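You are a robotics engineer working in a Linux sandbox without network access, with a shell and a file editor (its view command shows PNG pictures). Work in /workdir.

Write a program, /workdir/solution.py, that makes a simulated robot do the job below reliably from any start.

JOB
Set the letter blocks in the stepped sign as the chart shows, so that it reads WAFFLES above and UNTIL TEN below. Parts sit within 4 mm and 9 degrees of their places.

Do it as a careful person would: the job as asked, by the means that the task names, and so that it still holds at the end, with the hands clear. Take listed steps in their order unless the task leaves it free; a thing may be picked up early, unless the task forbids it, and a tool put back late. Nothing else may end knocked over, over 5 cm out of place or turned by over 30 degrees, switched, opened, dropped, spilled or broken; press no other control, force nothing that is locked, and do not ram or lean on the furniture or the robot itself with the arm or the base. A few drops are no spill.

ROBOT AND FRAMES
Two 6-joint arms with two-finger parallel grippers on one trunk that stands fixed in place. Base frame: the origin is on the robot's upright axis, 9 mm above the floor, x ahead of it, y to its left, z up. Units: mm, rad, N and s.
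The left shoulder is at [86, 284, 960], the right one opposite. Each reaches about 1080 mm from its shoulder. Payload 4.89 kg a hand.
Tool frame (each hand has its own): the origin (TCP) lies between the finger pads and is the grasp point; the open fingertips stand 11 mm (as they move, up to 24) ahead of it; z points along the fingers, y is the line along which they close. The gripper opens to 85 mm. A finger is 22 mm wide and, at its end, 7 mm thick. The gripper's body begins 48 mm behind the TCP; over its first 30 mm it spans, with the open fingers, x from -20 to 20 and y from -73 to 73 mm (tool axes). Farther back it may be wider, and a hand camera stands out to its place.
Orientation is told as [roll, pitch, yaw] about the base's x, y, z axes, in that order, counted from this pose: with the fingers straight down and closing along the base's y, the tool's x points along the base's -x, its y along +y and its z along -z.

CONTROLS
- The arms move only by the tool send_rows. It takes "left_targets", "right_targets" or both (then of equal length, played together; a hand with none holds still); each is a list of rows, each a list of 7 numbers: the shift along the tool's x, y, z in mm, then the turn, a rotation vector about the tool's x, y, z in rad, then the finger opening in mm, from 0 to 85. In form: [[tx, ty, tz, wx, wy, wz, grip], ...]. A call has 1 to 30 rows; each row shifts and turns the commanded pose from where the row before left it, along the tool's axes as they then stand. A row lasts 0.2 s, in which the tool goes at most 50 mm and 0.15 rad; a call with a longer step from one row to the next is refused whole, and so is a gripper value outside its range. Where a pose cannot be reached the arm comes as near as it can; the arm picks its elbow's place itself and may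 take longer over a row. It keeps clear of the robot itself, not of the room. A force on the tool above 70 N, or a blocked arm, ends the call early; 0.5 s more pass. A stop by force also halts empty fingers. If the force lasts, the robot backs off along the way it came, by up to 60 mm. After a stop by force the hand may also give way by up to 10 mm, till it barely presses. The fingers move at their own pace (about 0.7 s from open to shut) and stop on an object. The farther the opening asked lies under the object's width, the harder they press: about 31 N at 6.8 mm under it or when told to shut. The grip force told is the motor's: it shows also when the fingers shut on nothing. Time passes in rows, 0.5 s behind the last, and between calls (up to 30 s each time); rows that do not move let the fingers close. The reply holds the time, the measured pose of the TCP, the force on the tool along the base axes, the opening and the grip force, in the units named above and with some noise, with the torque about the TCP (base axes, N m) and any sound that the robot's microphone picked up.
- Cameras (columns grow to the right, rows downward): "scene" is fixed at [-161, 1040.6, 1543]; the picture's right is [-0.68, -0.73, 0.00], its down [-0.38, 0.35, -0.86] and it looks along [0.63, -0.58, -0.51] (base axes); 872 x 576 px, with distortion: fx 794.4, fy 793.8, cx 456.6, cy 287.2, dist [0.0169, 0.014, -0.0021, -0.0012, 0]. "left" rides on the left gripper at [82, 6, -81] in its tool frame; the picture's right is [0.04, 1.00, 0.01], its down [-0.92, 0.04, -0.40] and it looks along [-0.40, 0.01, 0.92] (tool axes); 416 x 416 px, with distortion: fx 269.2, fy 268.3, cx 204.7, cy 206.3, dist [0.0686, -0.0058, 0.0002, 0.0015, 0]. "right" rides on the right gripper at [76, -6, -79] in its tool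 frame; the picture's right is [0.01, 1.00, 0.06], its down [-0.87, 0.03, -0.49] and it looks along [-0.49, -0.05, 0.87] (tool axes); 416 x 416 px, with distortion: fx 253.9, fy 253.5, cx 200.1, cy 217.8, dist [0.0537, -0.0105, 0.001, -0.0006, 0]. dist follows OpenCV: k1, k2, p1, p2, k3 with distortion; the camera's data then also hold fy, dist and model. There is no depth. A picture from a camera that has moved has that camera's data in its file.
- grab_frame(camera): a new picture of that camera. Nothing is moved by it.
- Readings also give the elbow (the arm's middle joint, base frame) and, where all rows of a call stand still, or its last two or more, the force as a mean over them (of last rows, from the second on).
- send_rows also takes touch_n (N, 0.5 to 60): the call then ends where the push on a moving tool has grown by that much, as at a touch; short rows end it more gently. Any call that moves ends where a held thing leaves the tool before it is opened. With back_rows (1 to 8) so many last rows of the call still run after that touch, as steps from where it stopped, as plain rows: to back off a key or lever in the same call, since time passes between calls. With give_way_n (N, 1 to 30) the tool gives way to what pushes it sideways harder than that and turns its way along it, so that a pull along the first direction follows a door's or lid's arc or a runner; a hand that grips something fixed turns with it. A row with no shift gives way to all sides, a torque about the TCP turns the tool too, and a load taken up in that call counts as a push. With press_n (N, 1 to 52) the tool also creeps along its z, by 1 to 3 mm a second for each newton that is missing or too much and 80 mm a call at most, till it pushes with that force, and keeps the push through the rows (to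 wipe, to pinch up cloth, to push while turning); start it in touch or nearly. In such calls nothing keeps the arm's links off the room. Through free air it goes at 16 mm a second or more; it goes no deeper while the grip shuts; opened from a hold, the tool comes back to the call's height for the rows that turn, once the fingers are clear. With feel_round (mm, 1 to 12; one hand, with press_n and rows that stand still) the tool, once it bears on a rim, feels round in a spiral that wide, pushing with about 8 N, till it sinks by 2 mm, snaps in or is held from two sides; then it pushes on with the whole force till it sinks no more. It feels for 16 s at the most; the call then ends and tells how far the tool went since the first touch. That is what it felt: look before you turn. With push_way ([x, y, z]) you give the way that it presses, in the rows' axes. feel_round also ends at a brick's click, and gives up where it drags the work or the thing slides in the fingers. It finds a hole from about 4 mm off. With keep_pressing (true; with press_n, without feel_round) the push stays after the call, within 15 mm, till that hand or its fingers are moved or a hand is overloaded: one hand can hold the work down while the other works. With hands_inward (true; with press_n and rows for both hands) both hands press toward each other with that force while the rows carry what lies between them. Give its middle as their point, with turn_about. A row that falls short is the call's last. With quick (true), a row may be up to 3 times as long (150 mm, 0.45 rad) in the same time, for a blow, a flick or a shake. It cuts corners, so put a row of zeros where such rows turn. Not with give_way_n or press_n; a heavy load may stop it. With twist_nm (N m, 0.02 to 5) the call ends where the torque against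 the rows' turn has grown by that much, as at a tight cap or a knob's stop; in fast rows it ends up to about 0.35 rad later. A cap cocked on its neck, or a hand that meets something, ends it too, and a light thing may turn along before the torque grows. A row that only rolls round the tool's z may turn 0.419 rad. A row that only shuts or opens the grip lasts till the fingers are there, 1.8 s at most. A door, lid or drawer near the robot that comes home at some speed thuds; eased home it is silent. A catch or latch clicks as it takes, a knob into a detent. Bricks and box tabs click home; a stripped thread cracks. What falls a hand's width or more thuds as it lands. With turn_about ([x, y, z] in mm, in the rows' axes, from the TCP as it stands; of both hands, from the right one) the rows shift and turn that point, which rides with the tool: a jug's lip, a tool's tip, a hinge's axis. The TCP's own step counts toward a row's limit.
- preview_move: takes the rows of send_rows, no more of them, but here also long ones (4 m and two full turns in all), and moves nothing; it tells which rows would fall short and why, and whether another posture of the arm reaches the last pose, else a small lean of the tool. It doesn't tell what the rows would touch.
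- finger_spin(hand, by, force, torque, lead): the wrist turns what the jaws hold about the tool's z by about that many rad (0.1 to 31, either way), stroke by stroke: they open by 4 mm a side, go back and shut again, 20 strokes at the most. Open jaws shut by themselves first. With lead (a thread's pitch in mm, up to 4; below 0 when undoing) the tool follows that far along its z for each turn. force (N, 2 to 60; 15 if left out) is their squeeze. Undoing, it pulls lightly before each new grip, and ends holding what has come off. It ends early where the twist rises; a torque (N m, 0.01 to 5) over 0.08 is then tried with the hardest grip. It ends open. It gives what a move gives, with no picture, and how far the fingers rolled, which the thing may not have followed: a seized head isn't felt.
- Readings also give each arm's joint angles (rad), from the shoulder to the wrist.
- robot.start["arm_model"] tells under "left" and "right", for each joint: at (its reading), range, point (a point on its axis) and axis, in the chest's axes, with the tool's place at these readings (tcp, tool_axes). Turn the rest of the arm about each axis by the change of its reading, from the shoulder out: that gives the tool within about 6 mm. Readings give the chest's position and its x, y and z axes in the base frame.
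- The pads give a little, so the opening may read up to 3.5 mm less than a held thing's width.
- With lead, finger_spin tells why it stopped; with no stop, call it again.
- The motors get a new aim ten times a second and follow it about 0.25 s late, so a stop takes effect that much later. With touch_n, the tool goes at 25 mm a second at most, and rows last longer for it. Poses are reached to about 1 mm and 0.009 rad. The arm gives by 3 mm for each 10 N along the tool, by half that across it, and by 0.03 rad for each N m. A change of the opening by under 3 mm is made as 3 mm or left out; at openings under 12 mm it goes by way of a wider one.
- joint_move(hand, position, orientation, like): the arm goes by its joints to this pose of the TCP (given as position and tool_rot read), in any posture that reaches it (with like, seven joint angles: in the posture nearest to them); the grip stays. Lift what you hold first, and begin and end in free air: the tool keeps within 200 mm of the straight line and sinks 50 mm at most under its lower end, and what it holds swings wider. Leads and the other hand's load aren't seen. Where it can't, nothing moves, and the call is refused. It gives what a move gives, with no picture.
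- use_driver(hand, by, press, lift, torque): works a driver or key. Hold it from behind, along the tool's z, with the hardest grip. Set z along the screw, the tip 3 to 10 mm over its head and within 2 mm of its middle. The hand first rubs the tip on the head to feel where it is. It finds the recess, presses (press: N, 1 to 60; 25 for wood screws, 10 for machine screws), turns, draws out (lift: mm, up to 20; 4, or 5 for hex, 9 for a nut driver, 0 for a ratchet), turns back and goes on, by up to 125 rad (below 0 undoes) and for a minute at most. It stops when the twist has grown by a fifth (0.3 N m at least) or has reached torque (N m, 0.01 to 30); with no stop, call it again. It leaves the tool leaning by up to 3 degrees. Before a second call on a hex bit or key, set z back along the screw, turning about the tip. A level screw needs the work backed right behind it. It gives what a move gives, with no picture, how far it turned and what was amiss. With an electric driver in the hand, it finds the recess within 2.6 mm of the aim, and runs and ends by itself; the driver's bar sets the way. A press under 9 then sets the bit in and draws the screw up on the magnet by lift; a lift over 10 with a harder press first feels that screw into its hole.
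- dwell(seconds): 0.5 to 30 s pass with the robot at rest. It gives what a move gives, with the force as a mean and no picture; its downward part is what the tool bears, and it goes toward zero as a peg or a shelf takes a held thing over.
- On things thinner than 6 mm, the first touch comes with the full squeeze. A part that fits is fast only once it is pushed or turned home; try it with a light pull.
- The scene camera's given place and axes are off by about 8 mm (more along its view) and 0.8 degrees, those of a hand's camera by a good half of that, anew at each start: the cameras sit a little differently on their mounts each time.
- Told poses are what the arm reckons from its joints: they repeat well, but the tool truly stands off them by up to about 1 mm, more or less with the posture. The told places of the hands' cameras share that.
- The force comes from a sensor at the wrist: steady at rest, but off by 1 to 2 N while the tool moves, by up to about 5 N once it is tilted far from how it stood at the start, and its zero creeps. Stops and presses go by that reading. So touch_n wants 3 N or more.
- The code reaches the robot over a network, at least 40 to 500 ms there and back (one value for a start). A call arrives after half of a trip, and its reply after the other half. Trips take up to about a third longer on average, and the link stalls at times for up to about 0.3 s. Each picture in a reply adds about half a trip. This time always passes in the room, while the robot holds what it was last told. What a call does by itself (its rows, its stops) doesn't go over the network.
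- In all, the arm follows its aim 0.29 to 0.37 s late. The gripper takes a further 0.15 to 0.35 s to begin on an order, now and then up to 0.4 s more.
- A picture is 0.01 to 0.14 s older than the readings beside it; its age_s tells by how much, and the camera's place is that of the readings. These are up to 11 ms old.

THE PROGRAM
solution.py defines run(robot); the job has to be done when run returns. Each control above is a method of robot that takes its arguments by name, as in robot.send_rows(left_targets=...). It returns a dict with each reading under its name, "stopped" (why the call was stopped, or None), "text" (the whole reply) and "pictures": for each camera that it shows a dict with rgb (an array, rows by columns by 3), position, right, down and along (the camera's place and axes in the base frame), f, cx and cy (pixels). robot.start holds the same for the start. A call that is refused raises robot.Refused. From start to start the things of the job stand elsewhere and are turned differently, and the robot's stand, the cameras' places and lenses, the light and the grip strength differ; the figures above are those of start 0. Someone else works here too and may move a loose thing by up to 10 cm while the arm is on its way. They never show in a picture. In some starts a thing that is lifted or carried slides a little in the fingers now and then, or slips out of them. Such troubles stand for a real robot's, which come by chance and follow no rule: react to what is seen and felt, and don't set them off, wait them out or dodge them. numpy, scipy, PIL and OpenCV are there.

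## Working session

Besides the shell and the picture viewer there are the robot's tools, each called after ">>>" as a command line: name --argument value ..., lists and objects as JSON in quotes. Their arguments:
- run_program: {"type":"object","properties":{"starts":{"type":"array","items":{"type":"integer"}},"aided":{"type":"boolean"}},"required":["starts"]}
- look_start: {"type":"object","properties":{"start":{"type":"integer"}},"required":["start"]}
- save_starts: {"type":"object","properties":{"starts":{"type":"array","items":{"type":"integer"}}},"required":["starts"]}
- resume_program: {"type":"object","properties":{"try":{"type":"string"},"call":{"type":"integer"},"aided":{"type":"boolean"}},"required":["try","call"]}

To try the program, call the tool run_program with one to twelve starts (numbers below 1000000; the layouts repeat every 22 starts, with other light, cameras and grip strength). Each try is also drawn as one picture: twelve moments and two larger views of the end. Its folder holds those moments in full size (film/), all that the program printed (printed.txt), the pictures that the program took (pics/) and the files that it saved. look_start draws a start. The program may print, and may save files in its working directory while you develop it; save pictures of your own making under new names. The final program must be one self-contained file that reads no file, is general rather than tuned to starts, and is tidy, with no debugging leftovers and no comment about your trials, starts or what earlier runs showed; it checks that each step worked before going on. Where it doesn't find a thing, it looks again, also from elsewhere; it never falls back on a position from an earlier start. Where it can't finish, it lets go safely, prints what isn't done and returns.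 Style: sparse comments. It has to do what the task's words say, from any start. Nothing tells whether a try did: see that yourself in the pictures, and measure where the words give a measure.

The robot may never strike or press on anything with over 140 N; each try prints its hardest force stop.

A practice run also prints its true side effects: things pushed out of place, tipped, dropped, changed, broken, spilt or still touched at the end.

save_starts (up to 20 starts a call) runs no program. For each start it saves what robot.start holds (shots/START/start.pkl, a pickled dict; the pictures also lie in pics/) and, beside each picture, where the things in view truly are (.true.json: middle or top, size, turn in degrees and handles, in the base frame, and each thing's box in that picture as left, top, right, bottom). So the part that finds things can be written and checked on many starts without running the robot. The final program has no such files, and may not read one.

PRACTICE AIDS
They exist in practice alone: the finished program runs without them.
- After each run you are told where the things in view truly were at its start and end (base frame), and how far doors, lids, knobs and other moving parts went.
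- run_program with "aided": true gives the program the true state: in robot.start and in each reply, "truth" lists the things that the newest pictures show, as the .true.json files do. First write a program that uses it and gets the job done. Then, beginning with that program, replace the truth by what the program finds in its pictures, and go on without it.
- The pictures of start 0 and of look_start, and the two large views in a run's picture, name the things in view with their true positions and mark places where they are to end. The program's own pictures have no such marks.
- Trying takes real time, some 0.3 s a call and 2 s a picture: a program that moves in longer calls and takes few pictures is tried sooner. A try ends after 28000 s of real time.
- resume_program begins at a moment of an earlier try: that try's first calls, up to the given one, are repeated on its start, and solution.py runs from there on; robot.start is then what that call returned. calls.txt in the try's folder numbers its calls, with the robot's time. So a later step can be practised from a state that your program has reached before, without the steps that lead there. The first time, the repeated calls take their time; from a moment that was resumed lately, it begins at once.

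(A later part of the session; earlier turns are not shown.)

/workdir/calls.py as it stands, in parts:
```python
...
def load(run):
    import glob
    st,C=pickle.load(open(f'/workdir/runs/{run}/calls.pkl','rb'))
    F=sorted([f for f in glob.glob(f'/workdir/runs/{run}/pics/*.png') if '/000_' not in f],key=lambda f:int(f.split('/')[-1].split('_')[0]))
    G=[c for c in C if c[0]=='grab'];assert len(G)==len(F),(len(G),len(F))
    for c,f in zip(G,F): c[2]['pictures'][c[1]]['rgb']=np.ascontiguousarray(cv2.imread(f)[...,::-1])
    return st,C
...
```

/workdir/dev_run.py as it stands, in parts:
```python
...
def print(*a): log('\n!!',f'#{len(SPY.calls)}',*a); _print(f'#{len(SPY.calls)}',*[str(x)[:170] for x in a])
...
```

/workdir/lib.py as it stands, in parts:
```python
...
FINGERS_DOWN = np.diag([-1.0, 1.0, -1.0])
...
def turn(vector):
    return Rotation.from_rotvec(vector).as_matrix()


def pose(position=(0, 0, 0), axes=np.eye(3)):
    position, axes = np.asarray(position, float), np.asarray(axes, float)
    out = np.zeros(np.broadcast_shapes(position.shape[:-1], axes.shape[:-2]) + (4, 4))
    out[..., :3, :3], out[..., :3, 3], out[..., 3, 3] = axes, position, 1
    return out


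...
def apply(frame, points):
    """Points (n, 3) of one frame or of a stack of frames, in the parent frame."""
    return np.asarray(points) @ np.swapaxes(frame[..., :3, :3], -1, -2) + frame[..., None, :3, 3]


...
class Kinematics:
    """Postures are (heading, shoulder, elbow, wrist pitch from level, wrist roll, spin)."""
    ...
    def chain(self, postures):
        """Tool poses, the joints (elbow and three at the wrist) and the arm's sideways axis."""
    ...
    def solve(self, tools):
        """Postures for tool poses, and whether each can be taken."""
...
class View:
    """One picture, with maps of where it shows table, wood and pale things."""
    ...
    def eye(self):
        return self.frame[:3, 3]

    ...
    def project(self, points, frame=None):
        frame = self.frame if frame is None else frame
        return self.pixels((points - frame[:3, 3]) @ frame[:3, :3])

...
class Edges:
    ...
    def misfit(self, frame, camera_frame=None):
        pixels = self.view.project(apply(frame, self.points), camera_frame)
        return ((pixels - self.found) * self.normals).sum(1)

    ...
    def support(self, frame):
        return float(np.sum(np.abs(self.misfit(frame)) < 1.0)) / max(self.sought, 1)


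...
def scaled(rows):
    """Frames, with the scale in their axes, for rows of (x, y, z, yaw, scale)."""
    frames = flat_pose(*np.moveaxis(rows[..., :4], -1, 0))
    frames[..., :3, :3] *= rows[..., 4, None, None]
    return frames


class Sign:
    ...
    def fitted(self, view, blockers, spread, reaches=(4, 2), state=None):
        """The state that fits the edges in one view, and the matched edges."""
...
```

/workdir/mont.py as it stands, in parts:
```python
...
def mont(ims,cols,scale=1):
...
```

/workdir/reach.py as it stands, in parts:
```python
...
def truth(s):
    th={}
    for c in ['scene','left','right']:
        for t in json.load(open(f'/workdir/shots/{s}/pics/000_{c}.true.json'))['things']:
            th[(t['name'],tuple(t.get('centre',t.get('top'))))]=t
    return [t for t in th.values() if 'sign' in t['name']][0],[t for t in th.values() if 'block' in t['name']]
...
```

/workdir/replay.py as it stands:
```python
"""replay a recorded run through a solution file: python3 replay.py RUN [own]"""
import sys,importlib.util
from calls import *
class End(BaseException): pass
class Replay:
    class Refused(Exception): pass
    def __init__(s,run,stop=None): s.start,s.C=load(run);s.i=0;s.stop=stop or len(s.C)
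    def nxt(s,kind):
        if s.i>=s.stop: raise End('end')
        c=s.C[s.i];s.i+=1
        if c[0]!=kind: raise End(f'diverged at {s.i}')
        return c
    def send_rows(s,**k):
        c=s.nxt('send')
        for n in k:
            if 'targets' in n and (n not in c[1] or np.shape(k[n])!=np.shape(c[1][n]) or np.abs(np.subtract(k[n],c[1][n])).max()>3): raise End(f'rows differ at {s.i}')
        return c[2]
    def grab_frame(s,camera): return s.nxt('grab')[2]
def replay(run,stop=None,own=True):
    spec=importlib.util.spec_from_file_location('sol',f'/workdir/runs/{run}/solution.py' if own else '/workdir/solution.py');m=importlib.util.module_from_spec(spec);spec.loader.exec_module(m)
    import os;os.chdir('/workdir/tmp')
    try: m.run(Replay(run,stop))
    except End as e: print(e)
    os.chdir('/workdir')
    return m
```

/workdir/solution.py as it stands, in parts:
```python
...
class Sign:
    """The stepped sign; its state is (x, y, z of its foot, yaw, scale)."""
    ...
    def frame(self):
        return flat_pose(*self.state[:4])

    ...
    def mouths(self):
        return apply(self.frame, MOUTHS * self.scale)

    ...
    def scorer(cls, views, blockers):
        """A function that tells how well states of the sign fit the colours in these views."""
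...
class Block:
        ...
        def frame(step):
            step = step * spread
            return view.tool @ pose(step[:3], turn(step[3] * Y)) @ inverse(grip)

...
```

View /workdir/tmp/m.png

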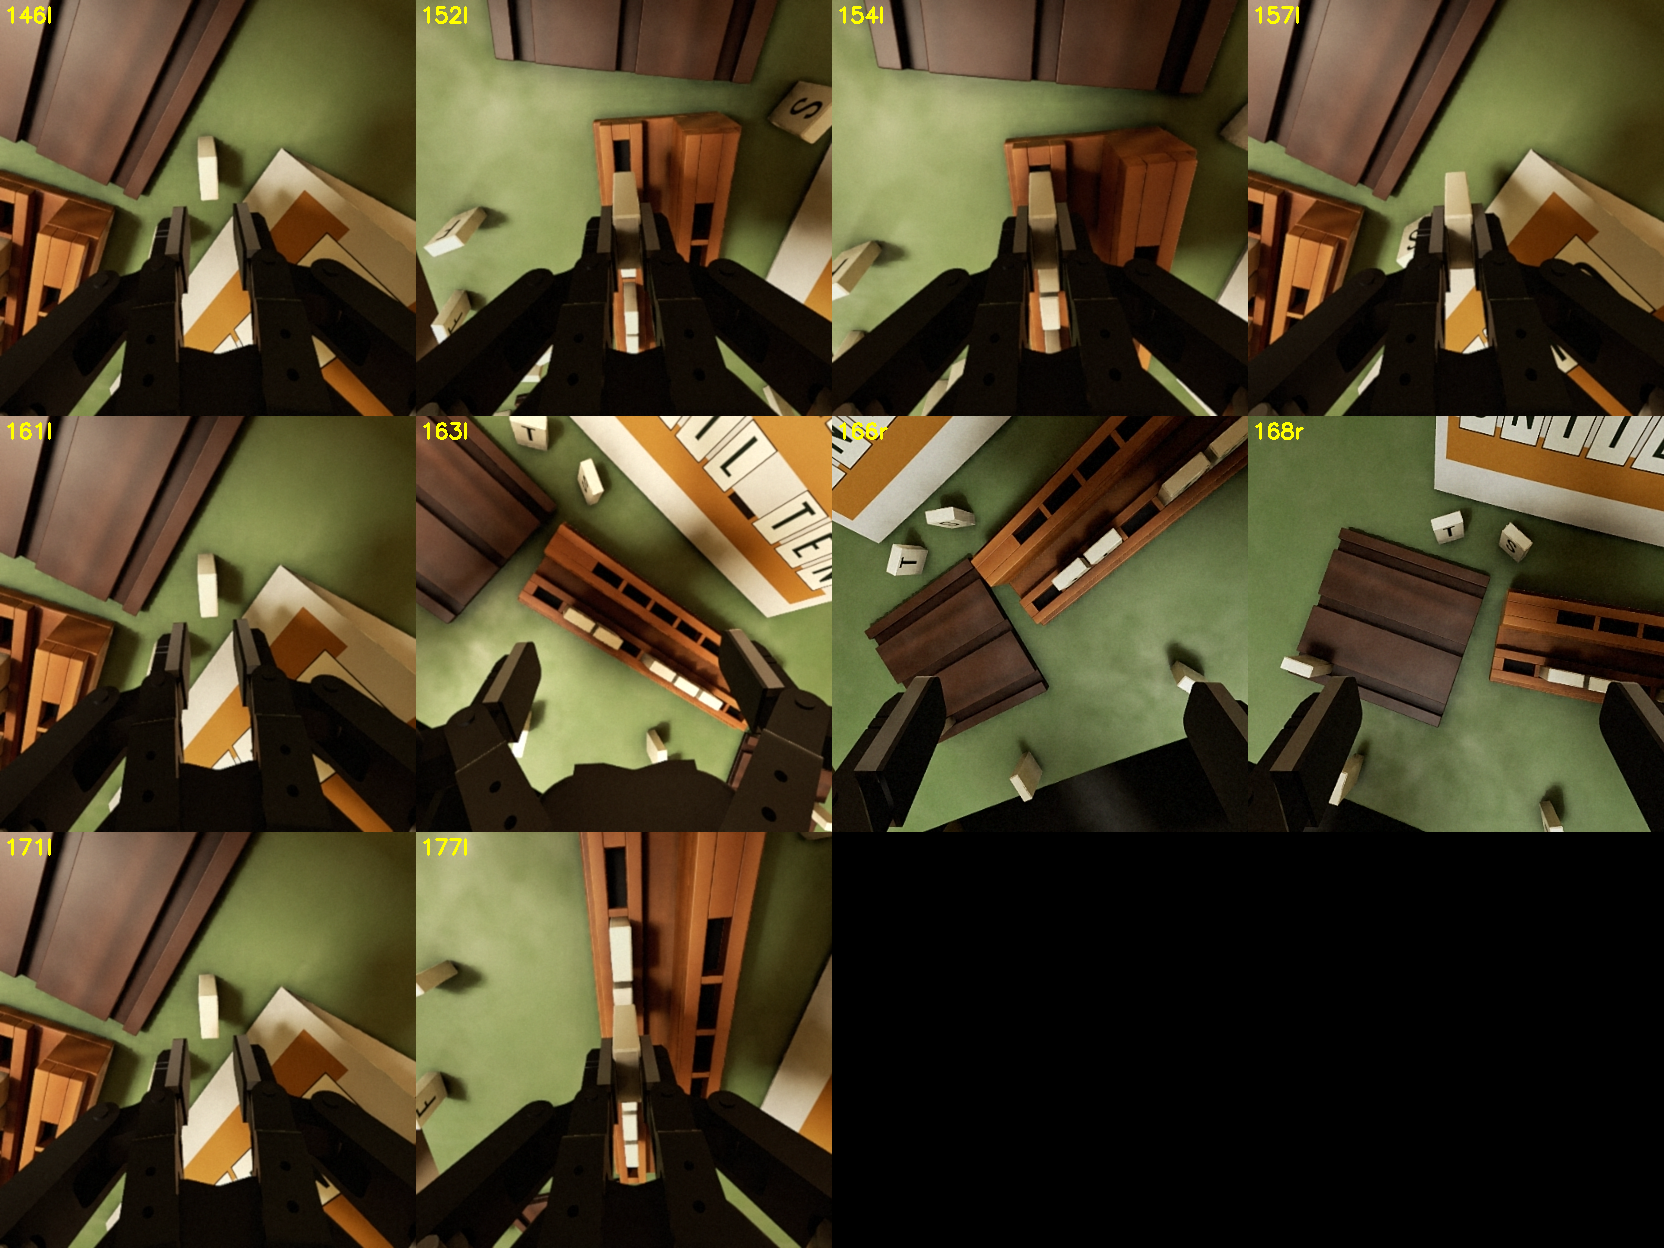

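```bash
cd /workdir && cat > t_cmd.py <<'E'
import pickle,sys,numpy as np
from lib import *
np.set_printoptions(precision=2,suppress=True,linewidth=200)
st,C=pickle.load(open(f'runs/{sys.argv[1]}/calls.pkl','rb'))
def T(r,n): return pose(r[n+'_position'],Rotation.from_euler('xyz',r[n+'_tool_rot']).as_matrix()@FINGERS_DOWN)
cmd={n:T(st,n) for n in('left','right')};meas=dict(cmd)
def err(a,b): return np.r_[a[:3,3]-b[:3,3],1000*Rotation.from_matrix(a[:3,:3]@b[:3,:3].T).as_rotvec()]
for i,(k,a,r) in enumerate(C,1):
    if k!='send':continue
    n='left' if 'left_targets' in a else 'right'
    S=np.eye(4)
    for row in a[n+'_targets']: S=S@pose(row[:3],turn(row[3:6]))
    c=cmd[n]@S;m=meas[n]@S;now=T(r,n)
    if int(sys.argv[2])<=i<=int(sys.argv[3]): print(i,n[0],len(a[n+'_targets']),'cmd',err(now,c),'meas',err(now,m),[x for x in a if 'targ' not in x],bool(r['stopped']))
    cmd[n]=now if r['stopped'] else c;meas[n]=now
E
python3 t_cmd.py 013_start12 128 183
```

```text
128 l 14 cmd [ 0.43 -0.24  2.59  0.65  2.82  2.01] meas [ 0.36 -0.41  1.86  2.92  4.18  2.13] ['touch_n'] False
129 l 2 cmd [ 0.53 -0.24  2.59  0.65  2.82  4.01] meas [ 0.1  0.   0.  -0.  -0.   2. ] [] False
130 l 5 cmd [ 0.34 -0.07  1.29  0.65  2.82  4.01] meas [-0.37  0.21 -1.3  -0.    0.    0.  ] [] False
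131 l 28 cmd [ 0.04 -0.3   0.47  2.31  3.54 -3.23] meas [-0.44 -0.65 -0.5   1.65  0.72 -7.24] [] False
133 l 2 cmd [-0.07 -0.48  0.75  3.95  4.29 -4.45] meas [ 0.04 -0.25  0.3   1.64  0.75 -1.22] [] False
134 l 6 cmd [-0.4  -0.14  0.76  0.63  3.83  1.06] meas [-0.19  0.24  0.05 -3.31 -0.47  5.52] ['touch_n'] False
135 l 2 cmd [-0.4  -0.14  0.66  0.63  3.83  1.06] meas [ 0.   0.  -0.1  0.   0.   0. ] [] False
136 l 3 cmd [-0.16 -0.28  0.66  0.63  3.83  1.06] meas [ 0.  -0.1 -0.   0.  -0.   0. ] [] False
137 l 30 cmd [ 0.29 -0.36  0.96  2.93  2.03  3.67] meas [ 0.49  0.05 -0.18  2.31 -1.8   2.6 ] [] False
138 l 2 cmd [ 0.29 -0.36  0.96  2.93  2.03  3.67] meas [ 0.  0. -0.  0.  0.  0.] [] False
140 l 4 cmd [-0.24 -0.47  0.73  4.    0.14 -1.98] meas [-0.43 -0.24 -0.23  1.06 -1.88 -5.65] [] False
142 l 14 cmd [ 0.34 -0.86  2.18  4.68  6.95 -1.3 ] meas [ 0.58 -0.47  1.45  0.69  6.81  0.7 ] ['touch_n'] False
143 l 2 cmd [ 0.34 -0.66  1.18 -2.09  2.7  -0.34] meas [ 0.    0.2  -1.   -6.77 -4.26  0.97] [] False
144 l 5 cmd [ 0.15 -0.88  1.44 -2.09  2.7  -2.34] meas [-0.35 -0.35  0.23 -0.   -0.   -2.  ] [] False
145 l 7 cmd [ 0.32 -0.87  1.14  2.49  0.68 -4.19] meas [-0.17  0.32  0.37  4.57 -2.02 -1.85] [] False
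147 l 2 cmd [ 0.35 -1.02  1.61 -4.33  2.55 -0.16] meas [ 0.05 -0.25  0.47 -6.82  1.88  4.03] [] False
148 l 6 cmd [ 0.13 -1.69  1.67 -0.62  0.05  2.88] meas [-0.15 -0.55  0.07  3.71 -2.49  3.04] ['touch_n'] False
149 l 2 cmd [ 0.13 -1.69  1.77 -1.11  0.93 -5.12] meas [ 0.   -0.    0.1  -0.49  0.87 -8.  ] [] False
150 l 3 cmd [ 0.19 -1.52  1.27 -1.11  0.93 -5.12] meas [-0.   0.1 -0.5 -0.   0.  -0. ] [] False
151 l 9 cmd [ 0.12 -1.21  1.34 -3.24  2.79  2.75] meas [ 0.47 -0.35 -0.16 -2.12  1.87  7.87] [] False
153 l 4 cmd [ 0.07 -1.48  1.99 -0.93 -2.1  -1.06] meas [ 0.07 -0.11  0.64  2.31 -4.89 -3.8 ] [] False
155 l 3 cmd [ 0.23 -1.22  1.69 -0.93 -2.1  -1.06] meas [ 0.3  0.2 -0.3  0.  -0.   0. ] [] False
156 l 7 cmd [-0.34 -1.78  1.15  1.68 -0.62 -2.02] meas [-0.75 -0.4  -0.7   2.61  1.48 -0.96] [] False
158 l 23 cmd [ 0.54 -1.76  8.99  3.09  0.18 -4.97] meas [ 0.83 -0.1   7.83  1.42  0.8  -2.96] ['touch_n'] True
159 l 2 cmd [ 0. -0.  0. -0.  0. -0.] meas [ 0. -0.  0. -0.  0. -0.] [] False
160 l 5 cmd [ 0.04  0.21  0.2  -0.    0.   -0.  ] meas [ 0.04  0.21  0.2  -0.   -0.   -0.  ] [] False
162 l 13 cmd [ 0.57  0.89  0.51 -2.16  0.35  1.55] meas [ 0.53  0.68  0.31 -2.16  0.35  1.55] [] False
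164 l 22 cmd [ 0.56 -0.43  0.6  -3.98 -0.93 -0.46] meas [ 0.23 -0.96  0.34 -1.82 -1.29 -2.01] [] False
165 r 21 cmd [-1.05  1.53 -1.94 -8.24  0.95  2.01] meas [ 0.11  0.08 -1.   -4.05  2.77  0.47] [] False
167 r 9 cmd [-1.91  1.39 -2.53 -5.97 -2.71  0.02] meas [-0.71 -0.29  0.11  2.27 -3.67 -1.98] [] False
169 r 28 cmd [-0.66  1.59 -0.26 -8.67  0.56  2.03] meas [ 1.55 -0.47  0.06 -2.7   3.27  2.  ] [] False
170 l 18 cmd [-0.39  0.05 -0.89  0.1   6.01  5.78] meas [-1.16  1.7  -2.13  4.08  6.95  6.23] [] False
172 l 2 cmd [-0.1   0.25 -0.13  2.08  2.53  2.52] meas [ 0.49  0.19  0.77  1.98 -3.47 -3.27] [] False
173 l 6 cmd [-0.08  0.29 -0.47  4.07 -0.95 -0.74] meas [ 0.09 -0.01 -0.33  1.98 -3.47 -3.27] ['touch_n'] False
174 l 2 cmd [ 0.02  0.29 -0.27 -3.74  2.66 -0.77] meas [ 0.1   0.    0.2  -7.81  3.62 -0.02] [] False
175 l 3 cmd [-0.31  0.53 -0.07 -3.74  2.66 -0.77] meas [-0.5  0.   0.2 -0.  -0.  -0. ] [] False
176 l 10 cmd [ 0.37 -0.19  0.49 -3.75  2.65  5.81] meas [ 0.78 -0.86 -0.45 -0.   -0.    6.57] [] False
178 l 4 cmd [ 1.76 -0.44 28.07 -5.44 -2.45  3.13] meas [ 1.52 -0.08 27.58 -1.68 -5.1  -2.67] [] False
179 l 3 cmd [ 1.96 -0.64 28.07 -5.34 -4.44  1.12] meas [ 0.2  -0.2   0.    0.11 -2.   -2.  ] [] False
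180 l 10 cmd [-0.54  0.7  -0.76 -2.73 -2.95  1.85] meas [ -2.26   1.18 -28.4    2.6    1.49   0.73] [] False
181 l 3 cmd [-0.64  0.1  -0.66 -2.73 -2.95  1.85] meas [-0.1 -0.6  0.1  0.   0.  -0. ] [] False
182 l 18 cmd [ 0.11 -0.2   0.4  -3.49  1.99  1.85] meas [ 1.63 -0.06  2.74 -0.77  4.94 -0.01] [] False
183 l 3 cmd [ 0.11 -0.2   0.4  -5.47  1.69  1.86] meas [ 0.    0.    0.   -1.98 -0.31  0.01] [] False
```

```bash
cd /workdir && python3 t_cmd.py 013_start12 298 306;  python3 calls.py 013_start12 299 305 | cut -c1-220; python3 t_cmd.py 013_start12 428 437; python3 - <<'E'
import pickle
st,C=pickle.load(open('runs/013_start12/calls.pkl','rb'))
print(C[299][2]['text']); print(C[299][2].keys())
E
cat runs/013_start14/log.txt | cut -c1-200
```

```text
299 r 22 cmd [-1.06  1.27  1.05 -0.23 -2.23  2.37] meas [ 1.65 -0.07 -0.14  3.89 -1.37  2.  ] [] False
300 l 30 cmd [-78.39 175.66  40.04 -64.34  15.93  65.82] meas [-79.2  176.63  35.91 -60.18  17.12  65.43] [] False
301 l 4 cmd [-75.78 176.62  41.97 -64.82  15.64  66.97] meas [ 0.47 -0.05  0.07 -0.47 -0.26  1.16] [] False
302 l 3 cmd [-75.78 176.72  41.97 -64.82  15.64  66.97] meas [ 0.   0.1  0.  -0.   0.   0. ] [] False
303 l 9 cmd [-64.78 179.42  52.42 -63.56  12.07  66.19] meas [-0.31  0.72 -0.03  1.37 -3.55 -0.67] [] False
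305 l 3 cmd [-65.4  178.75  51.03 -62.28   8.58  63.16] meas [ 0.64 -0.37 -0.23  1.38 -3.54 -2.93] [] False
306 l 6 cmd [-66.62 179.73  50.76 -63.38  11.43  68.32] meas [-0.54  0.4   0.47 -1.17  2.98  5.07] ['touch_n'] False
299 r 22 [-180.98 -359.08 -375.55] 85.0  774.0 [ 399.3 -318.  1097.8] [ 0.004 -0.001 -0.094] [-0.4 -0.6  0. ] 85.0 
300 l 30 [-584.52  130.91   33.76] 58.0  779.5 [ 482.2 -101.8  855.8] [ 0.091  1.006 -2.629] [0.2 0.6 0.2] 58.3 
301 l 4 [-2.89 39.83  9.51] 58.0  781.1 [ 505.5 -135.5  850.3] [ 0.092  1.006 -2.627] [-0.1  1.1 -0.1] 58.3 
302 l 3 [-0. -0. -0.] 58.0  782.6 [ 505.5 -135.4  850.3] [ 0.092  1.006 -2.627] [-0.2  1.   0.2] 58.3 
303 l 9 [-37.66 192.54  21.94] 58.0  800.9 [ 581.8 -312.4  812.6] [ 0.     1.051 -2.773] [ 0.9  0.7 -0.3] 58.3 
304 grab left
305 l 3 [-16.66   0.17  48.26] 58.0  802.7 [ 613.8 -300.8  773.9] [ 0.     1.051 -2.772] [0.9 1.1 0.2] 58.3 
428 r 5 cmd [ 0.69  0.9   0.21  2.97 -7.22  0.11] meas [-0.05 -0.02 -0.67  6.39  0.22 -4.22] [] False
430 r 12 cmd [ 0.85  0.84 12.72 -5.19 -2.57 -2.76] meas [ 0.04 -0.11 12.51 -8.15  4.65 -2.89] ['touch_n'] True
431 r 22 cmd [ 0.3   0.3  -0.1  -1.96 -1.08  0.01] meas [ 0.3   0.3  -0.1  -1.96 -1.08  0.01] ['press_n', 'push_way'] False
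432 r 1 cmd [ 0.01  0.1  -3.82  3.24 -3.84  5.84] meas [-0.29 -0.21 -3.72  5.2  -2.75  5.84] [] False
433 r 3 cmd [-0.09  0.1  -3.72  3.24 -3.84  5.84] meas [-0.1  0.   0.1  0.   0.   0. ] [] False
435 r 12 cmd [-0.09  1.13 -2.02 10.89 -8.53  5.26] meas [-0.06  0.96  1.7   7.66 -4.67 -0.58] ['touch_n'] False
436 r 2 cmd [-0.09  1.13 -1.92 12.89 -8.45  5.25] meas [-0.    0.    0.1   2.    0.09 -0.  ] [] False
437 r 5 cmd [-0.35  0.32 -3.42  1.69 -3.91  5.29] meas [  0.29   0.03  -1.5  -11.21   4.51   0.03] [] False
time: 779.5
left_position: [482.2, -101.8, 855.8]
left_tool_rot: [0.091, 1.006, -2.629]
left_contact_force: [0.2, 0.6, 0.2]
left_moment: [-0.11, 0.03, -0.08]
left_finger_gap: 58.3
left_finger_force: 0.0
left_joint angles: [0.991, 0.764, 0.0, 1.712, 2.745, 2.555, -1.833]
left_elbow: [215.0, 169.9, 1266.9]
left hand out of reach, approached as far as the arm can: row 23 (row 23: the arm would meet the robot's body; short by 26.0 mm and 0.087 rad)
right_position: [399.4, -318.0, 1097.8]
right_tool_rot: [0.004, -0.001, -0.094]
right_contact_force: [-0.3, -0.3, -0.1]
right_moment: [0.03, -0.04, -0.03]
right_finger_gap: 85.0
right_finger_force: 0.1
right_joint angles: [-0.098, -0.398, 0.0, 2.0, 1.604, 1.567, -0.005]
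right_elbow: [-103.0, -397.1, 1352.1]
left joints allow a turn about the tool's z of: [1.222, -4.887]
chest position: [0.1, -0.1, 959.9]
chest axes: [[1.0, 0.0, 0.0], [0.0, 1.0, 0.0], [0.0, 0.0, 1.0]]
dict_keys(['stopped', 'text', 'time', 'left_position', 'left_tool_rot', 'left_contact_force', 'left_moment', 'left_finger_gap', 'left_finger_force', 'left_joint angles', 'left_elbow', 'left hand out of reach, approached as far as the arm can', 'right_position', 'right_tool_rot', 'right_contact_force', 'right_moment', 'right_finger_gap', 'right_finger_force', 'right_joint angles', 'right_elbow', "left joints allow a turn about the tool's z of", 'chest position', 'chest axes', 'truth', 'pictures'])
32 views ?AEEFFHILLMNNPSTUW 
#72 T6 l c0.8 w12 t8 tw0.0 F see 1.1 0.01 [0.35 0.06] held [-0.01 -0.01 -0.06] -0.000 0.67 held [0.16 0.35 0.13] -0.001 0.72 in [-0.   -0.19  1.57] [-1.14 -1.44  7.1 ] 
#85 E7 r c0.2 w12 t0 tw0.0 F see 0.2 0.01 [0.28 0.05] held [-0.01  0.35  0.  ] 0.000 0.93 held [-0.12  0.07 -0.09] 0.000 0.83 in [ 0.1   0.11 -0.5 ] [-0.3  -0.04  3.  ] 
#100 L4 l c0.1 w12 t0 tw0.0 F see 0.8 0.01 [0.29 0.03] held [-0.1   0.14 -0.08] -0.000 0.72 held [-0.06  0.19 -0.05] 0.000 0.82 in [-0.37 -0.03  0.35] [-0.65 -1.29  3.8 ] 
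#115 I3 l c0.0 w12 t0 tw0.0 F see 0.3 0.02 [0.33 0.04] 
!! #121 Setting I: the left hand did not arrive (stopped in row 3 (left hand): the held thing left the tool; the commanded pose is now the measured one) 
#129 I3 l c0.0 w12 t0 tw0.0 F see 0.2 0.02 [0.32 0.05] held [-0.1  -0.05 -0.1 ] 0.000 0.68 held [-0.04  0.7  -0.06] 0.001 0.82 in [-0.39  0.66  0.41] [-0.31 -1.65  5.  ] 
#142 N8 r c0.0 w12 t0 tw0.0 F see 0.5 0.02 [0.35 0.03] held [0.03 0.28 0.03] 0.000 0.80 held [-0.1   0.46 -0.04] -0.000 0.63 in [-0.3   0.47 -0.32] [-0.6  -0.07  2.6 ] 
#156 NoneNone l c5.0 w32 t45 tw0.0 F see 0.7 0.00 [0.99 0.03] held [ 0.14  0.08 -0.16] 0.002 0.72 down 0.8 see 1.0 0.00 [0.17 0.  ] 
#172 T2 r c9.7 w12 t60 tw0.0 [704.  34.] see 2.5 0.00 [0.32 0.01] held [0.   0.33 0.02] 0.000 0.50 down -1.6 see 1.6 0.02 [0.4  0.08] 
#185 T2 l c4.7 w12 t53 tw0.0 [704.  34.] see 0.5 0.02 [0.37 0.  ] held [-0.05 -0.23 -0.03] 0.000 0.60 down -0.4 see 0.7 0.01 [0.28 0.08] 
#198 T2 l c0.0 w12 t0 tw0.0 F see 0.8 0.02 [0.32 0.04] held [-0.07  0.28 -0.07] -0.000 0.68 held [-0.02  0.07 -0.01] -0.001 0.69 in [-0.14  0.24  0.65] [-0.19 -0.93  3.9 ] 
#211 N1 l c0.0 w12 t0 tw0.0 F see 0.7 0.01 [0.37 0.02] held [-0.04  0.41 -0.04] -0.001 0.68 held [-0.1  -0.37 -0.1 ] 0.000 0.74 in [-0.27  0.33  0.25] [-0.39 -0.95  4.  ] 
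#224 U0 r c4.0 w12 t23 tw0.0 [704.  34.] see 1.2 0.01 [0.43 0.05] held [0.03 0.65 0.07] -0.000 0.78 down 0.3 see 0.9 0.01 [0.42 0.01] 
#237 U0 l c0.0 w12 t0 tw0.0 F see 0.5 0.00 [0.37 0.  ] 
!! #245 Setting U: the left hand did not arrive (stopped in row 14 (left hand): the held thing left the tool; the commanded pose is now the measured one) 
#249 U0 l c5.3 w32 t53 tw0.0 [704.  34.] see 1.9 0.00 [0.66 0.01] 
!! #256 Setting U: the left hand did not arrive (stopped in row 1 (left hand): the held thing left the tool; the commanded pose is now the measured one) 
#260 U0 l c5.9 w32 t38 tw0.0 [704.  34.] see 0.3 0.01 [0.81 0.11] held [-0.56  0.01 -0.04] 0.000 0.41 down 3.1 see 2.1 0.11 [0.9  0.11] 
#273 U0 l c0.0 w12 t0 tw0.0 F see 1.0 0.11 [0.4  0.01] held [-0.06  0.39 -0.05] -0.001 0.74 held [ 0.07 -0.43  0.04] -0.001 0.67 in [-0.1  -0.31  1.11] [-0.56 -1.98  5.7 ] 
#286 E14 r c1.9 w12 t30 tw0.0 F see 0.9 0.01 [0.48 0.  ] held [-0.01  0.09 -0.01] -0.001 0.74 held [ 0.12 -0.56 -0.23] 0.002 0.66 in [-1.5  -0.11 -0.06] [-2.13  0.15  3.2 ] 
#300 L13 l c3.5 w12 t53 tw0.0 F see 0.6 0.01 [0.36 0.02] held [ 0.1   0.09 -0.  ] 0.001 0.51 held [-0.01 -0.47 -0.02] 0.000 0.71 in [-0.03  0.61  0.19] [-1.44 -2.29  4.  ] 
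#315 S15 l c4.4 w12 t0 tw0.0 [704.  34.] see 0.4 0.02 [0.37 0.01] held [-0.02  0.02 -0.07] 0.000 0.74 down -0.1 see 0.7 0.02 [0.28 0.05] 
#327 S15 r c1.4 w12 t23 tw0.0 F see 0.6 0.01 [0.33 0.  ] held [ 0.04  0.84 -0.02] -0.001 0.84 held [ 0.   -0.19  0.03] 0.001 0.93 in [ 0.15  0.12 -0.91] [-0.08  0.7  -0.3 ] 
#342 F12 l c6.1 w12 t0 tw0.0 [704.  34.] see 0.8 0.01 [0.37 0.  ] held [-0.    0.36 -0.02] 0.000 0.71 down 4.6 see 0.2 0.02 [0.3  0.03] 
#355 F12 r c3.1 w12 t45 tw0.0 F see 0.5 0.02 [0.37 0.  ] 
!! #363 Setting F: the right hand did not arrive (stopped in row 3 (right hand): the held thing left the tool; the commanded pose is now the measured one) 
#371 F12 r c3.1 w12 t45 tw0.0 F see 0.4 0.00 [0.36 0.  ] held [-0.14  0.52  0.  ] 0.000 0.75 held [ 0.1   0.33 -0.01] -0.000 0.92 in [ 0.02  0.1  -0.95] [-1.22  1.77  2.6 ] 
!! #416 Setting F: no F can be reached 
!! #449 Setting F: no F can be reached 
!! #480 Setting F: no F can be reached 
!! #505 Setting F: no F can be reached 
!! #531 Setting A: no A can be reached 
!! #556 Setting A: no A can be reached 
!! #585 Setting A: no A can be reached 
!! #607 Setting A: no A can be reached 
!! #629 Setting W: no W can be reached 
!! #655 Setting W: no W can be reached 
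!! #680 Setting W: no W can be reached 
!! #708 Setting W: no W can be reached 
back UNTILTENFLES 1 [[0.73 0.71 0.63 0.63 0.72 0.56 0.49 0.4  0.   0.   0.   0.  ]
 [0.   0.   0.01 0.   0.02 0.   0.   0.02 0.   0.   0.   0.  ]] 
!! #711 open [11, 10, 9] cpu 195 
```

```bash
cd /workdir && sed -n 1,30p reach.py; python3 - <<'E'
from reach import truth
t=truth(14)
for k,v in (t.items() if isinstance(t,dict) else enumerate(t)): print(k,str(v)[:230])
E
ls runs | grep -c 008; cat prep.py
```

```text
import json,numpy as np
from scipy.spatial.transform import Rotation as Ro
def truth(s):
    th={}
    for c in ['scene','left','right']:
        for t in json.load(open(f'/workdir/shots/{s}/pics/000_{c}.true.json'))['things']:
            th[(t['name'],tuple(t.get('centre',t.get('top'))))]=t
    return [t for t in th.values() if 'sign' in t['name']][0],[t for t in th.values() if 'block' in t['name']]
def ext(side,p,z):
    S=np.array([60,420*side,960.]);W=p-242*z-S
    r=np.hypot(W[0],W[1]);h=np.arctan2(W[1],W[0])+side*np.arcsin(134/r)
    n=np.array([-np.sin(h),np.cos(h),0]);d=np.cross(z,n);d/=np.linalg.norm(d)
    V=W-100*d+134*side*n
    return np.linalg.norm(V)
def rng(p,u,lim=812):
    o=[]
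    for side in (1,-1):
        ok=[t for t in range(-60,61,5) if ext(side,p,np.sin(np.radians(t))*u+np.cos(np.radians(t))*np.array([0,0,-1]))<lim]
        o.append(min(ok,key=abs) if ok else None)
    return o
if __name__=='__main__':
  for s in range(22):
    sg,bl=truth(s)
    k=sg['size'][0]/340; a=np.radians(sg['yaw']);u=np.array([np.cos(a),np.sin(a),0]);v=np.array([-u[1],u[0],0])
    z0=sg['foot_top_z'][0]
    c=np.array(sg['centre']);c[2]=z0
    f=lambda o:'/'.join('x' if t is None else str(t) for t in o)
    print(s,'up ',' '.join(f(rng(c+k*(u*36*(i-3)+v*27+[0,0,90]),u)) for i in range(7)),'| low',' '.join(f(rng(c+k*(u*36*(i-4)-v*27+[0,0,60]),u)) for i in range(9)))
    out=[]
    for b in bl:
0 {'name': 'stepped sign', 'centre': [911.0, 76.0, 768.0], 'size': [356.0, 99.0, 61.0], 'yaw': -97.0, 'tilt': 0, 'foot_top_z': [737.0, 799.0], 'box': [311, 259, 425, 353]}
1 [{'name': 'letter n block', 'centre': [904.0, 301.0, 761.0], 'size': [32.0, 12.0, 48.0], 'yaw': 64.0, 'tilt': 0, 'foot_top_z': [737.0, 785.0]}, {'name': 'letter f block', 'centre': [932.0, 512.0, 761.0], 'size': [32.0, 12.0, 48.0]
6
"""offline: rebuild calibrated state from a run log"""
import pickle,os,sys
from util import *
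import lib
from lib import *
def things(L):
    th={}
    for l in L:
        for t in (l['truth'] or []):
            th[(t['name'],tuple(np.round(t.get('centre',t.get('top')))))]=t
    return list(th.values())
def prep(run,fresh=False):
    L=log(run); V,C=views(L)
    f=f'/workdir/tmp/cal_{run}.pkl'
    if fresh or not os.path.exists(f):
        pan=[v for v in V if v.tag in('','pan')]; cal=[v for v in V if v.tag=='cal']
        table=Table(pan,740.);chart=Chart(pan,table);sign=Sign.find(cal[:1],table,chart.boxes())
        S=[]
        for cam in C:
            own=[v for v in cal if v.name==cam]
            for n in range(1,len(own)+1): sign.calibrate(own[:n])
            if len(own)>2: S.append(sign.state)
        sign.state=np.mean(S,0)
        for v in V: v.refresh()
        table=Table(pan+cal,sign.state[2]);chart=Chart(pan+cal,table);chart.views=None
        pickle.dump((table.__dict__,chart.__dict__,sign.state,{k:c.correction for k,c in C.items()}),open(f,'wb'))
    t,c,s,cor=pickle.load(open(f,'rb'))
    table=Table.__new__(Table);table.__dict__=t;chart=Chart.__new__(Chart);chart.__dict__=c;sign=Sign(s)
    for k in C: C[k].correction=cor[k]
    for v in V: v.refresh()
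    V=[v for v in V if v.camera.correction.any()]
    return L,V,table,chart,sign,things(L)
RUNS=['008_start4','008_start6','008_start8','008_start11','008_start14','008_start1009']
if __name__=='__main__':
    for r in RUNS:
        L,V,table,chart,sign,th=prep(r,True)
        s=[t for t in th if 'sign' in t['name']][0]
        print(r,sign.state,s)
    print([t for t in th if 'block' in t['name']][0])
```

View /workdir/runs/013_start14/film.png

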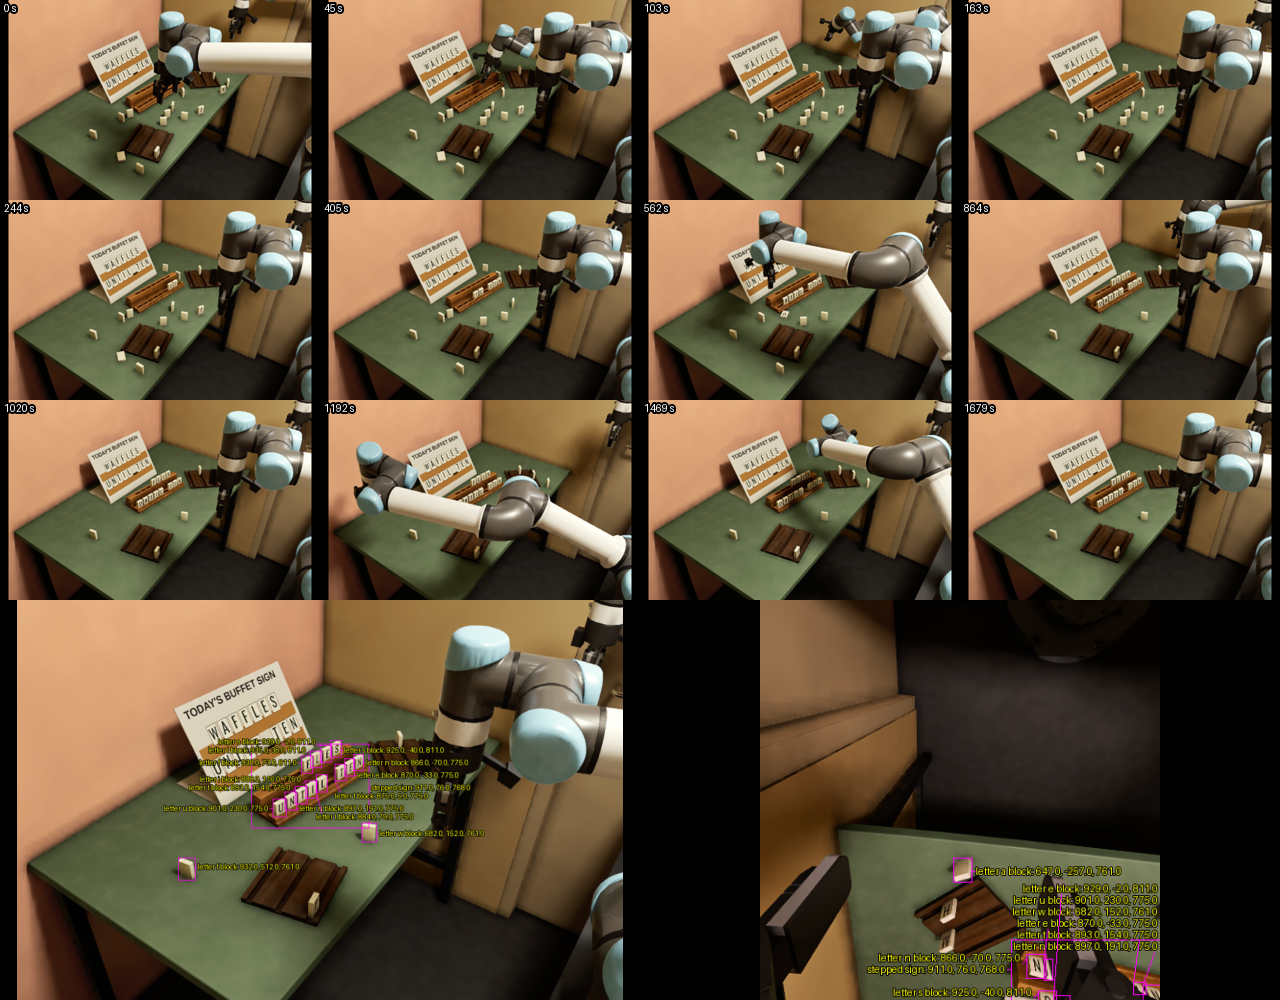

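```bash
cd /workdir && python3 - <<'E'
import pickle,numpy as np
from lib import *
np.set_printoptions(precision=2,suppress=True,linewidth=200)
st,C=pickle.load(open('runs/013_start12/calls.pkl','rb'))
def T(r,n): return pose(r[n+'_position'],Rotation.from_euler('xyz',r[n+'_tool_rot']).as_matrix()@FINGERS_DOWN)
K=Kinematics(st['arm_model']['left'],np.array(st['chest position']))
print(K.__dict__, st['arm_model']['left']['point'], st['arm_model']['left']['range'])
t=T(C[298][2],'left')
for i,row in enumerate(C[299][1]['left_targets'],1):
    t=t@pose(row[:3],turn(row[3:6]))
    if i in(18,20,21,22,23,24,26,30):
        p,f=K.solve(t);_,J,_=K.chain(p)
        print(i,p,f,t[:3,3].round(),[j.round() for j in J])
E
cat > t_track.py <<'E'
from replay import *
m=replay('013_start12',154)
job=m.job
import pickle
st,C=load('013_start12')
arm=job.arms[0]
v=m.View(C[153][2]['pictures']['left'],arm.camera,arm.tool,arm.gap)
state,e=job.sign.fitted(v,[b.box for b in job.blocks],(2,2,1.5,.01),(5,3,2))
print(state-job.sign.state,e.sought,e.support(m.scaled(state)))
im=cv2.resize(v.rgb[...,::-1],None,fx=4,fy=4,interpolation=cv2.INTER_CUBIC)
for p,q,w in zip(v.project(m.apply(m.scaled(state),e.points)),e.found,e.misfit(m.scaled(state))):
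    cv2.circle(im,tuple(np.int32(p*4+2)),1,(255,255,0),-1);cv2.circle(im,tuple(np.int32(q*4+2)),2,(0,255,0) if abs(w)<1 else (0,0,255),-1)
cv2.imwrite('tmp/t.png',im[400:1200,500:1400])
E
time python3 t_track.py
```

```text
{'shoulder': array([ 59.9, 420. , 960. ]), 'upper': np.float64(425.03839885868916), 'fore': np.float64(392.0147900824679), 'offset': np.float64(-133.98905000000002), 'wrist': np.float64(100.05134882573853), 'tool': np.float64(242.08004)} [[60.0, 420.0, 0.0], [50.7, 282.3, 0.0], [50.7, 282.3, 0.0], [66.0, 412.6, 425.0], [453.5, 386.4, 371.7], [444.9, 259.7, 371.7], [544.7, 252.9, 271.7]] [[-2.96706, 2.96706], [-1.65806, 1.95477], [0.0, 0.0], [0.03491, 2.86234], [-1.15192, 4.76475], [-2.96706, 2.96706], [-3.05433, 3.05433]]
18 [-0.75  0.52  1.77 -0.22  0.78 -1.44] True [553.  10. 924.] [array([ 214.,  276., 1329.]), array([ 430.,   75., 1071.]), array([ 339.,  -23., 1071.]), array([ 410.,  -89., 1093.])]
20 [-0.86  0.63  1.74 -0.24  0.87 -1.62] True [528. -45. 894.] [array([ 224.,  230., 1303.]), array([ 401.,   24., 1021.]), array([ 300.,  -64., 1021.]), array([ 363., -137., 1045.])]
21 [-0.92  0.69  1.73 -0.26  0.92 -1.71] True [511. -71. 878.] [array([ 224.,  206., 1288.]), array([382.,  -0., 994.]), array([276., -82., 994.]), array([ 335., -159., 1020.])]
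22 [-0.97  0.75  1.71 -0.27  0.97 -1.81] True [490. -96. 862.] [array([ 222.,  181., 1272.]), array([361., -23., 967.]), array([250., -98., 967.]), array([ 304., -178.,  993.])]
23 [-1.03  0.81  1.7  -0.28  1.02 -1.9 ] True [ 466. -119.  845.] [array([ 217.,  156., 1254.]), array([337., -43., 938.]), array([ 222., -112.,  938.]), array([ 271., -194.,  966.])]
24 [-1.03  0.81  1.7  -0.28  1.02 -1.9 ] True [ 466. -119.  845.] [array([ 217.,  156., 1254.]), array([337., -43., 938.]), array([ 222., -112.,  938.]), array([ 271., -194.,  966.])]
26 [-1.03  0.93  1.45 -0.28  1.02 -1.9 ] True [ 503. -180.  836.] [array([ 235.,  127., 1213.]), array([ 373., -105.,  929.]), array([ 258., -173.,  929.]), array([ 308., -256.,  957.])]
30 [-1.03  1.18  0.95 -0.28  1.02 -1.9 ] True [ 562. -278.  820.] [array([ 262.,   82., 1121.]), array([ 432., -203.,  913.]), array([ 317., -271.,  913.]), array([ 366., -354.,  941.])]
end
[ 0.77 -0.38 -0.87  0.    0.  ] 160 0.4125/workdir/runs/013_start12/solution.py:1569: RuntimeWarning: invalid value encountered in arccos
  log(f"\n#{len(arm.robot.calls)} {move.block.letter}{index} {arm.name[0]} c{move.cost:.1f} w{move.width:.0f} t{np.degrees(np.arccos(-(move.goal @ move.grip)[2, 2])):.0f} tw{move.twist} {'F' if move.final else move.goal[:2, 3].round()}")  # DEV

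real	0m37.943s
user	0m36.468s
sys	0m0.560s
```

View /workdir/tmp/t.png

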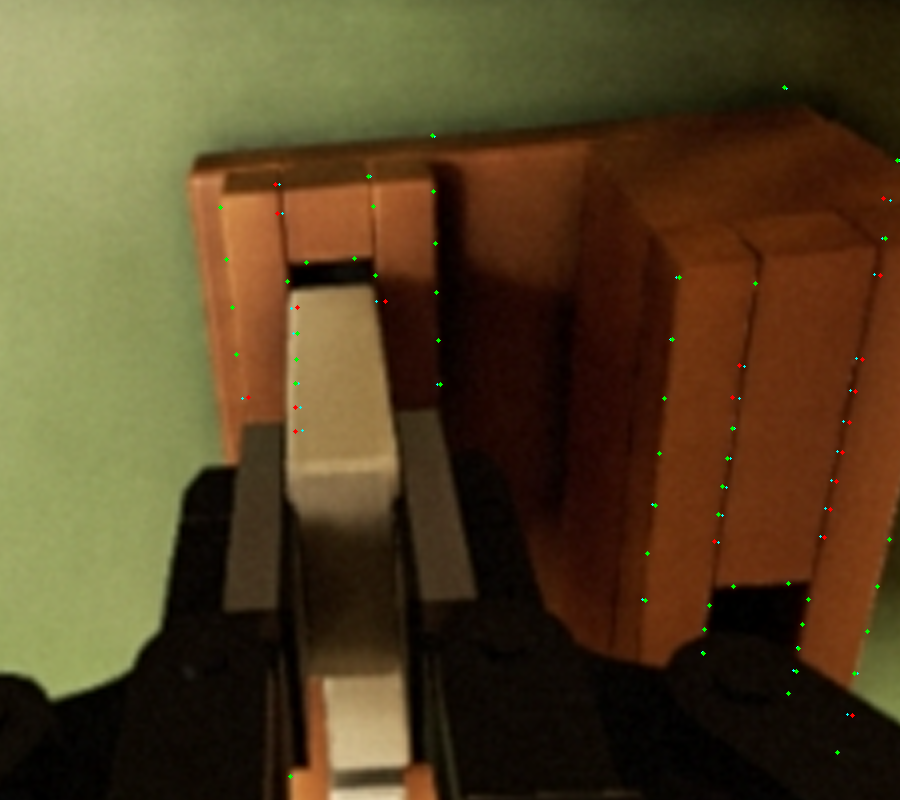

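```bash
cd /workdir && cat > t_track.py <<'E'
from replay import *
import importlib.util,os
run=sys.argv[1]
spec=importlib.util.spec_from_file_location('sol',f'/workdir/runs/{run}/solution.py');m=importlib.util.module_from_spec(spec);spec.loader.exec_module(m)
f=m.Sign.find.__func__
ims=[]
def find(cls,views,*a,**k):
    s=f(cls,views,*a,**k);print('find',len(views),s.state)
    sc=cls.scorer(views,a[1]);print([round(float(sc((s.state+np.r_[s.frame[:3,0]*38*s.scale*j,0,0])[None])[0]),2) for j in range(-3,4)])
    for v in views:
        im=np.ascontiguousarray(v.rgb[...,::-1])
        for p in v.project(s.mouths()): cv2.circle(im,tuple(np.int32(p)),2,(0,255,0),-1)
        ims.append(im);ims.append(np.uint8(np.dstack([v.bright_wood]*3)*255))
    return s
m.Sign.find=classmethod(find)
try: m.run(Replay(run,22))
except End: pass
print(m.job.sign.state,truth(12)[0])
cv2.imwrite('tmp/m.png',mont(ims,6,.7))
E
python3 t_track.py 013_start12
```

```text
find 6 [837.18  49.55 740.     4.77   0.96]
[1.53, 2.12, 2.78, 4.28, 3.25, 2.23, 1.4]
find 1 [847.91 124.69 734.     4.77   0.97]
[0.66, 0.85, 1.01, 1.26, 1.37, 1.51, 1.19]
[846.17 123.98 742.16   4.76   0.98] {'name': 'stepped sign', 'centre': [848.0, 47.0, 769.0], 'size': [350.0, 97.0, 60.0], 'yaw': -87.0, 'tilt': 0, 'foot_top_z': [739.0, 799.0], 'box': [257, 273, 419, 343]}
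```

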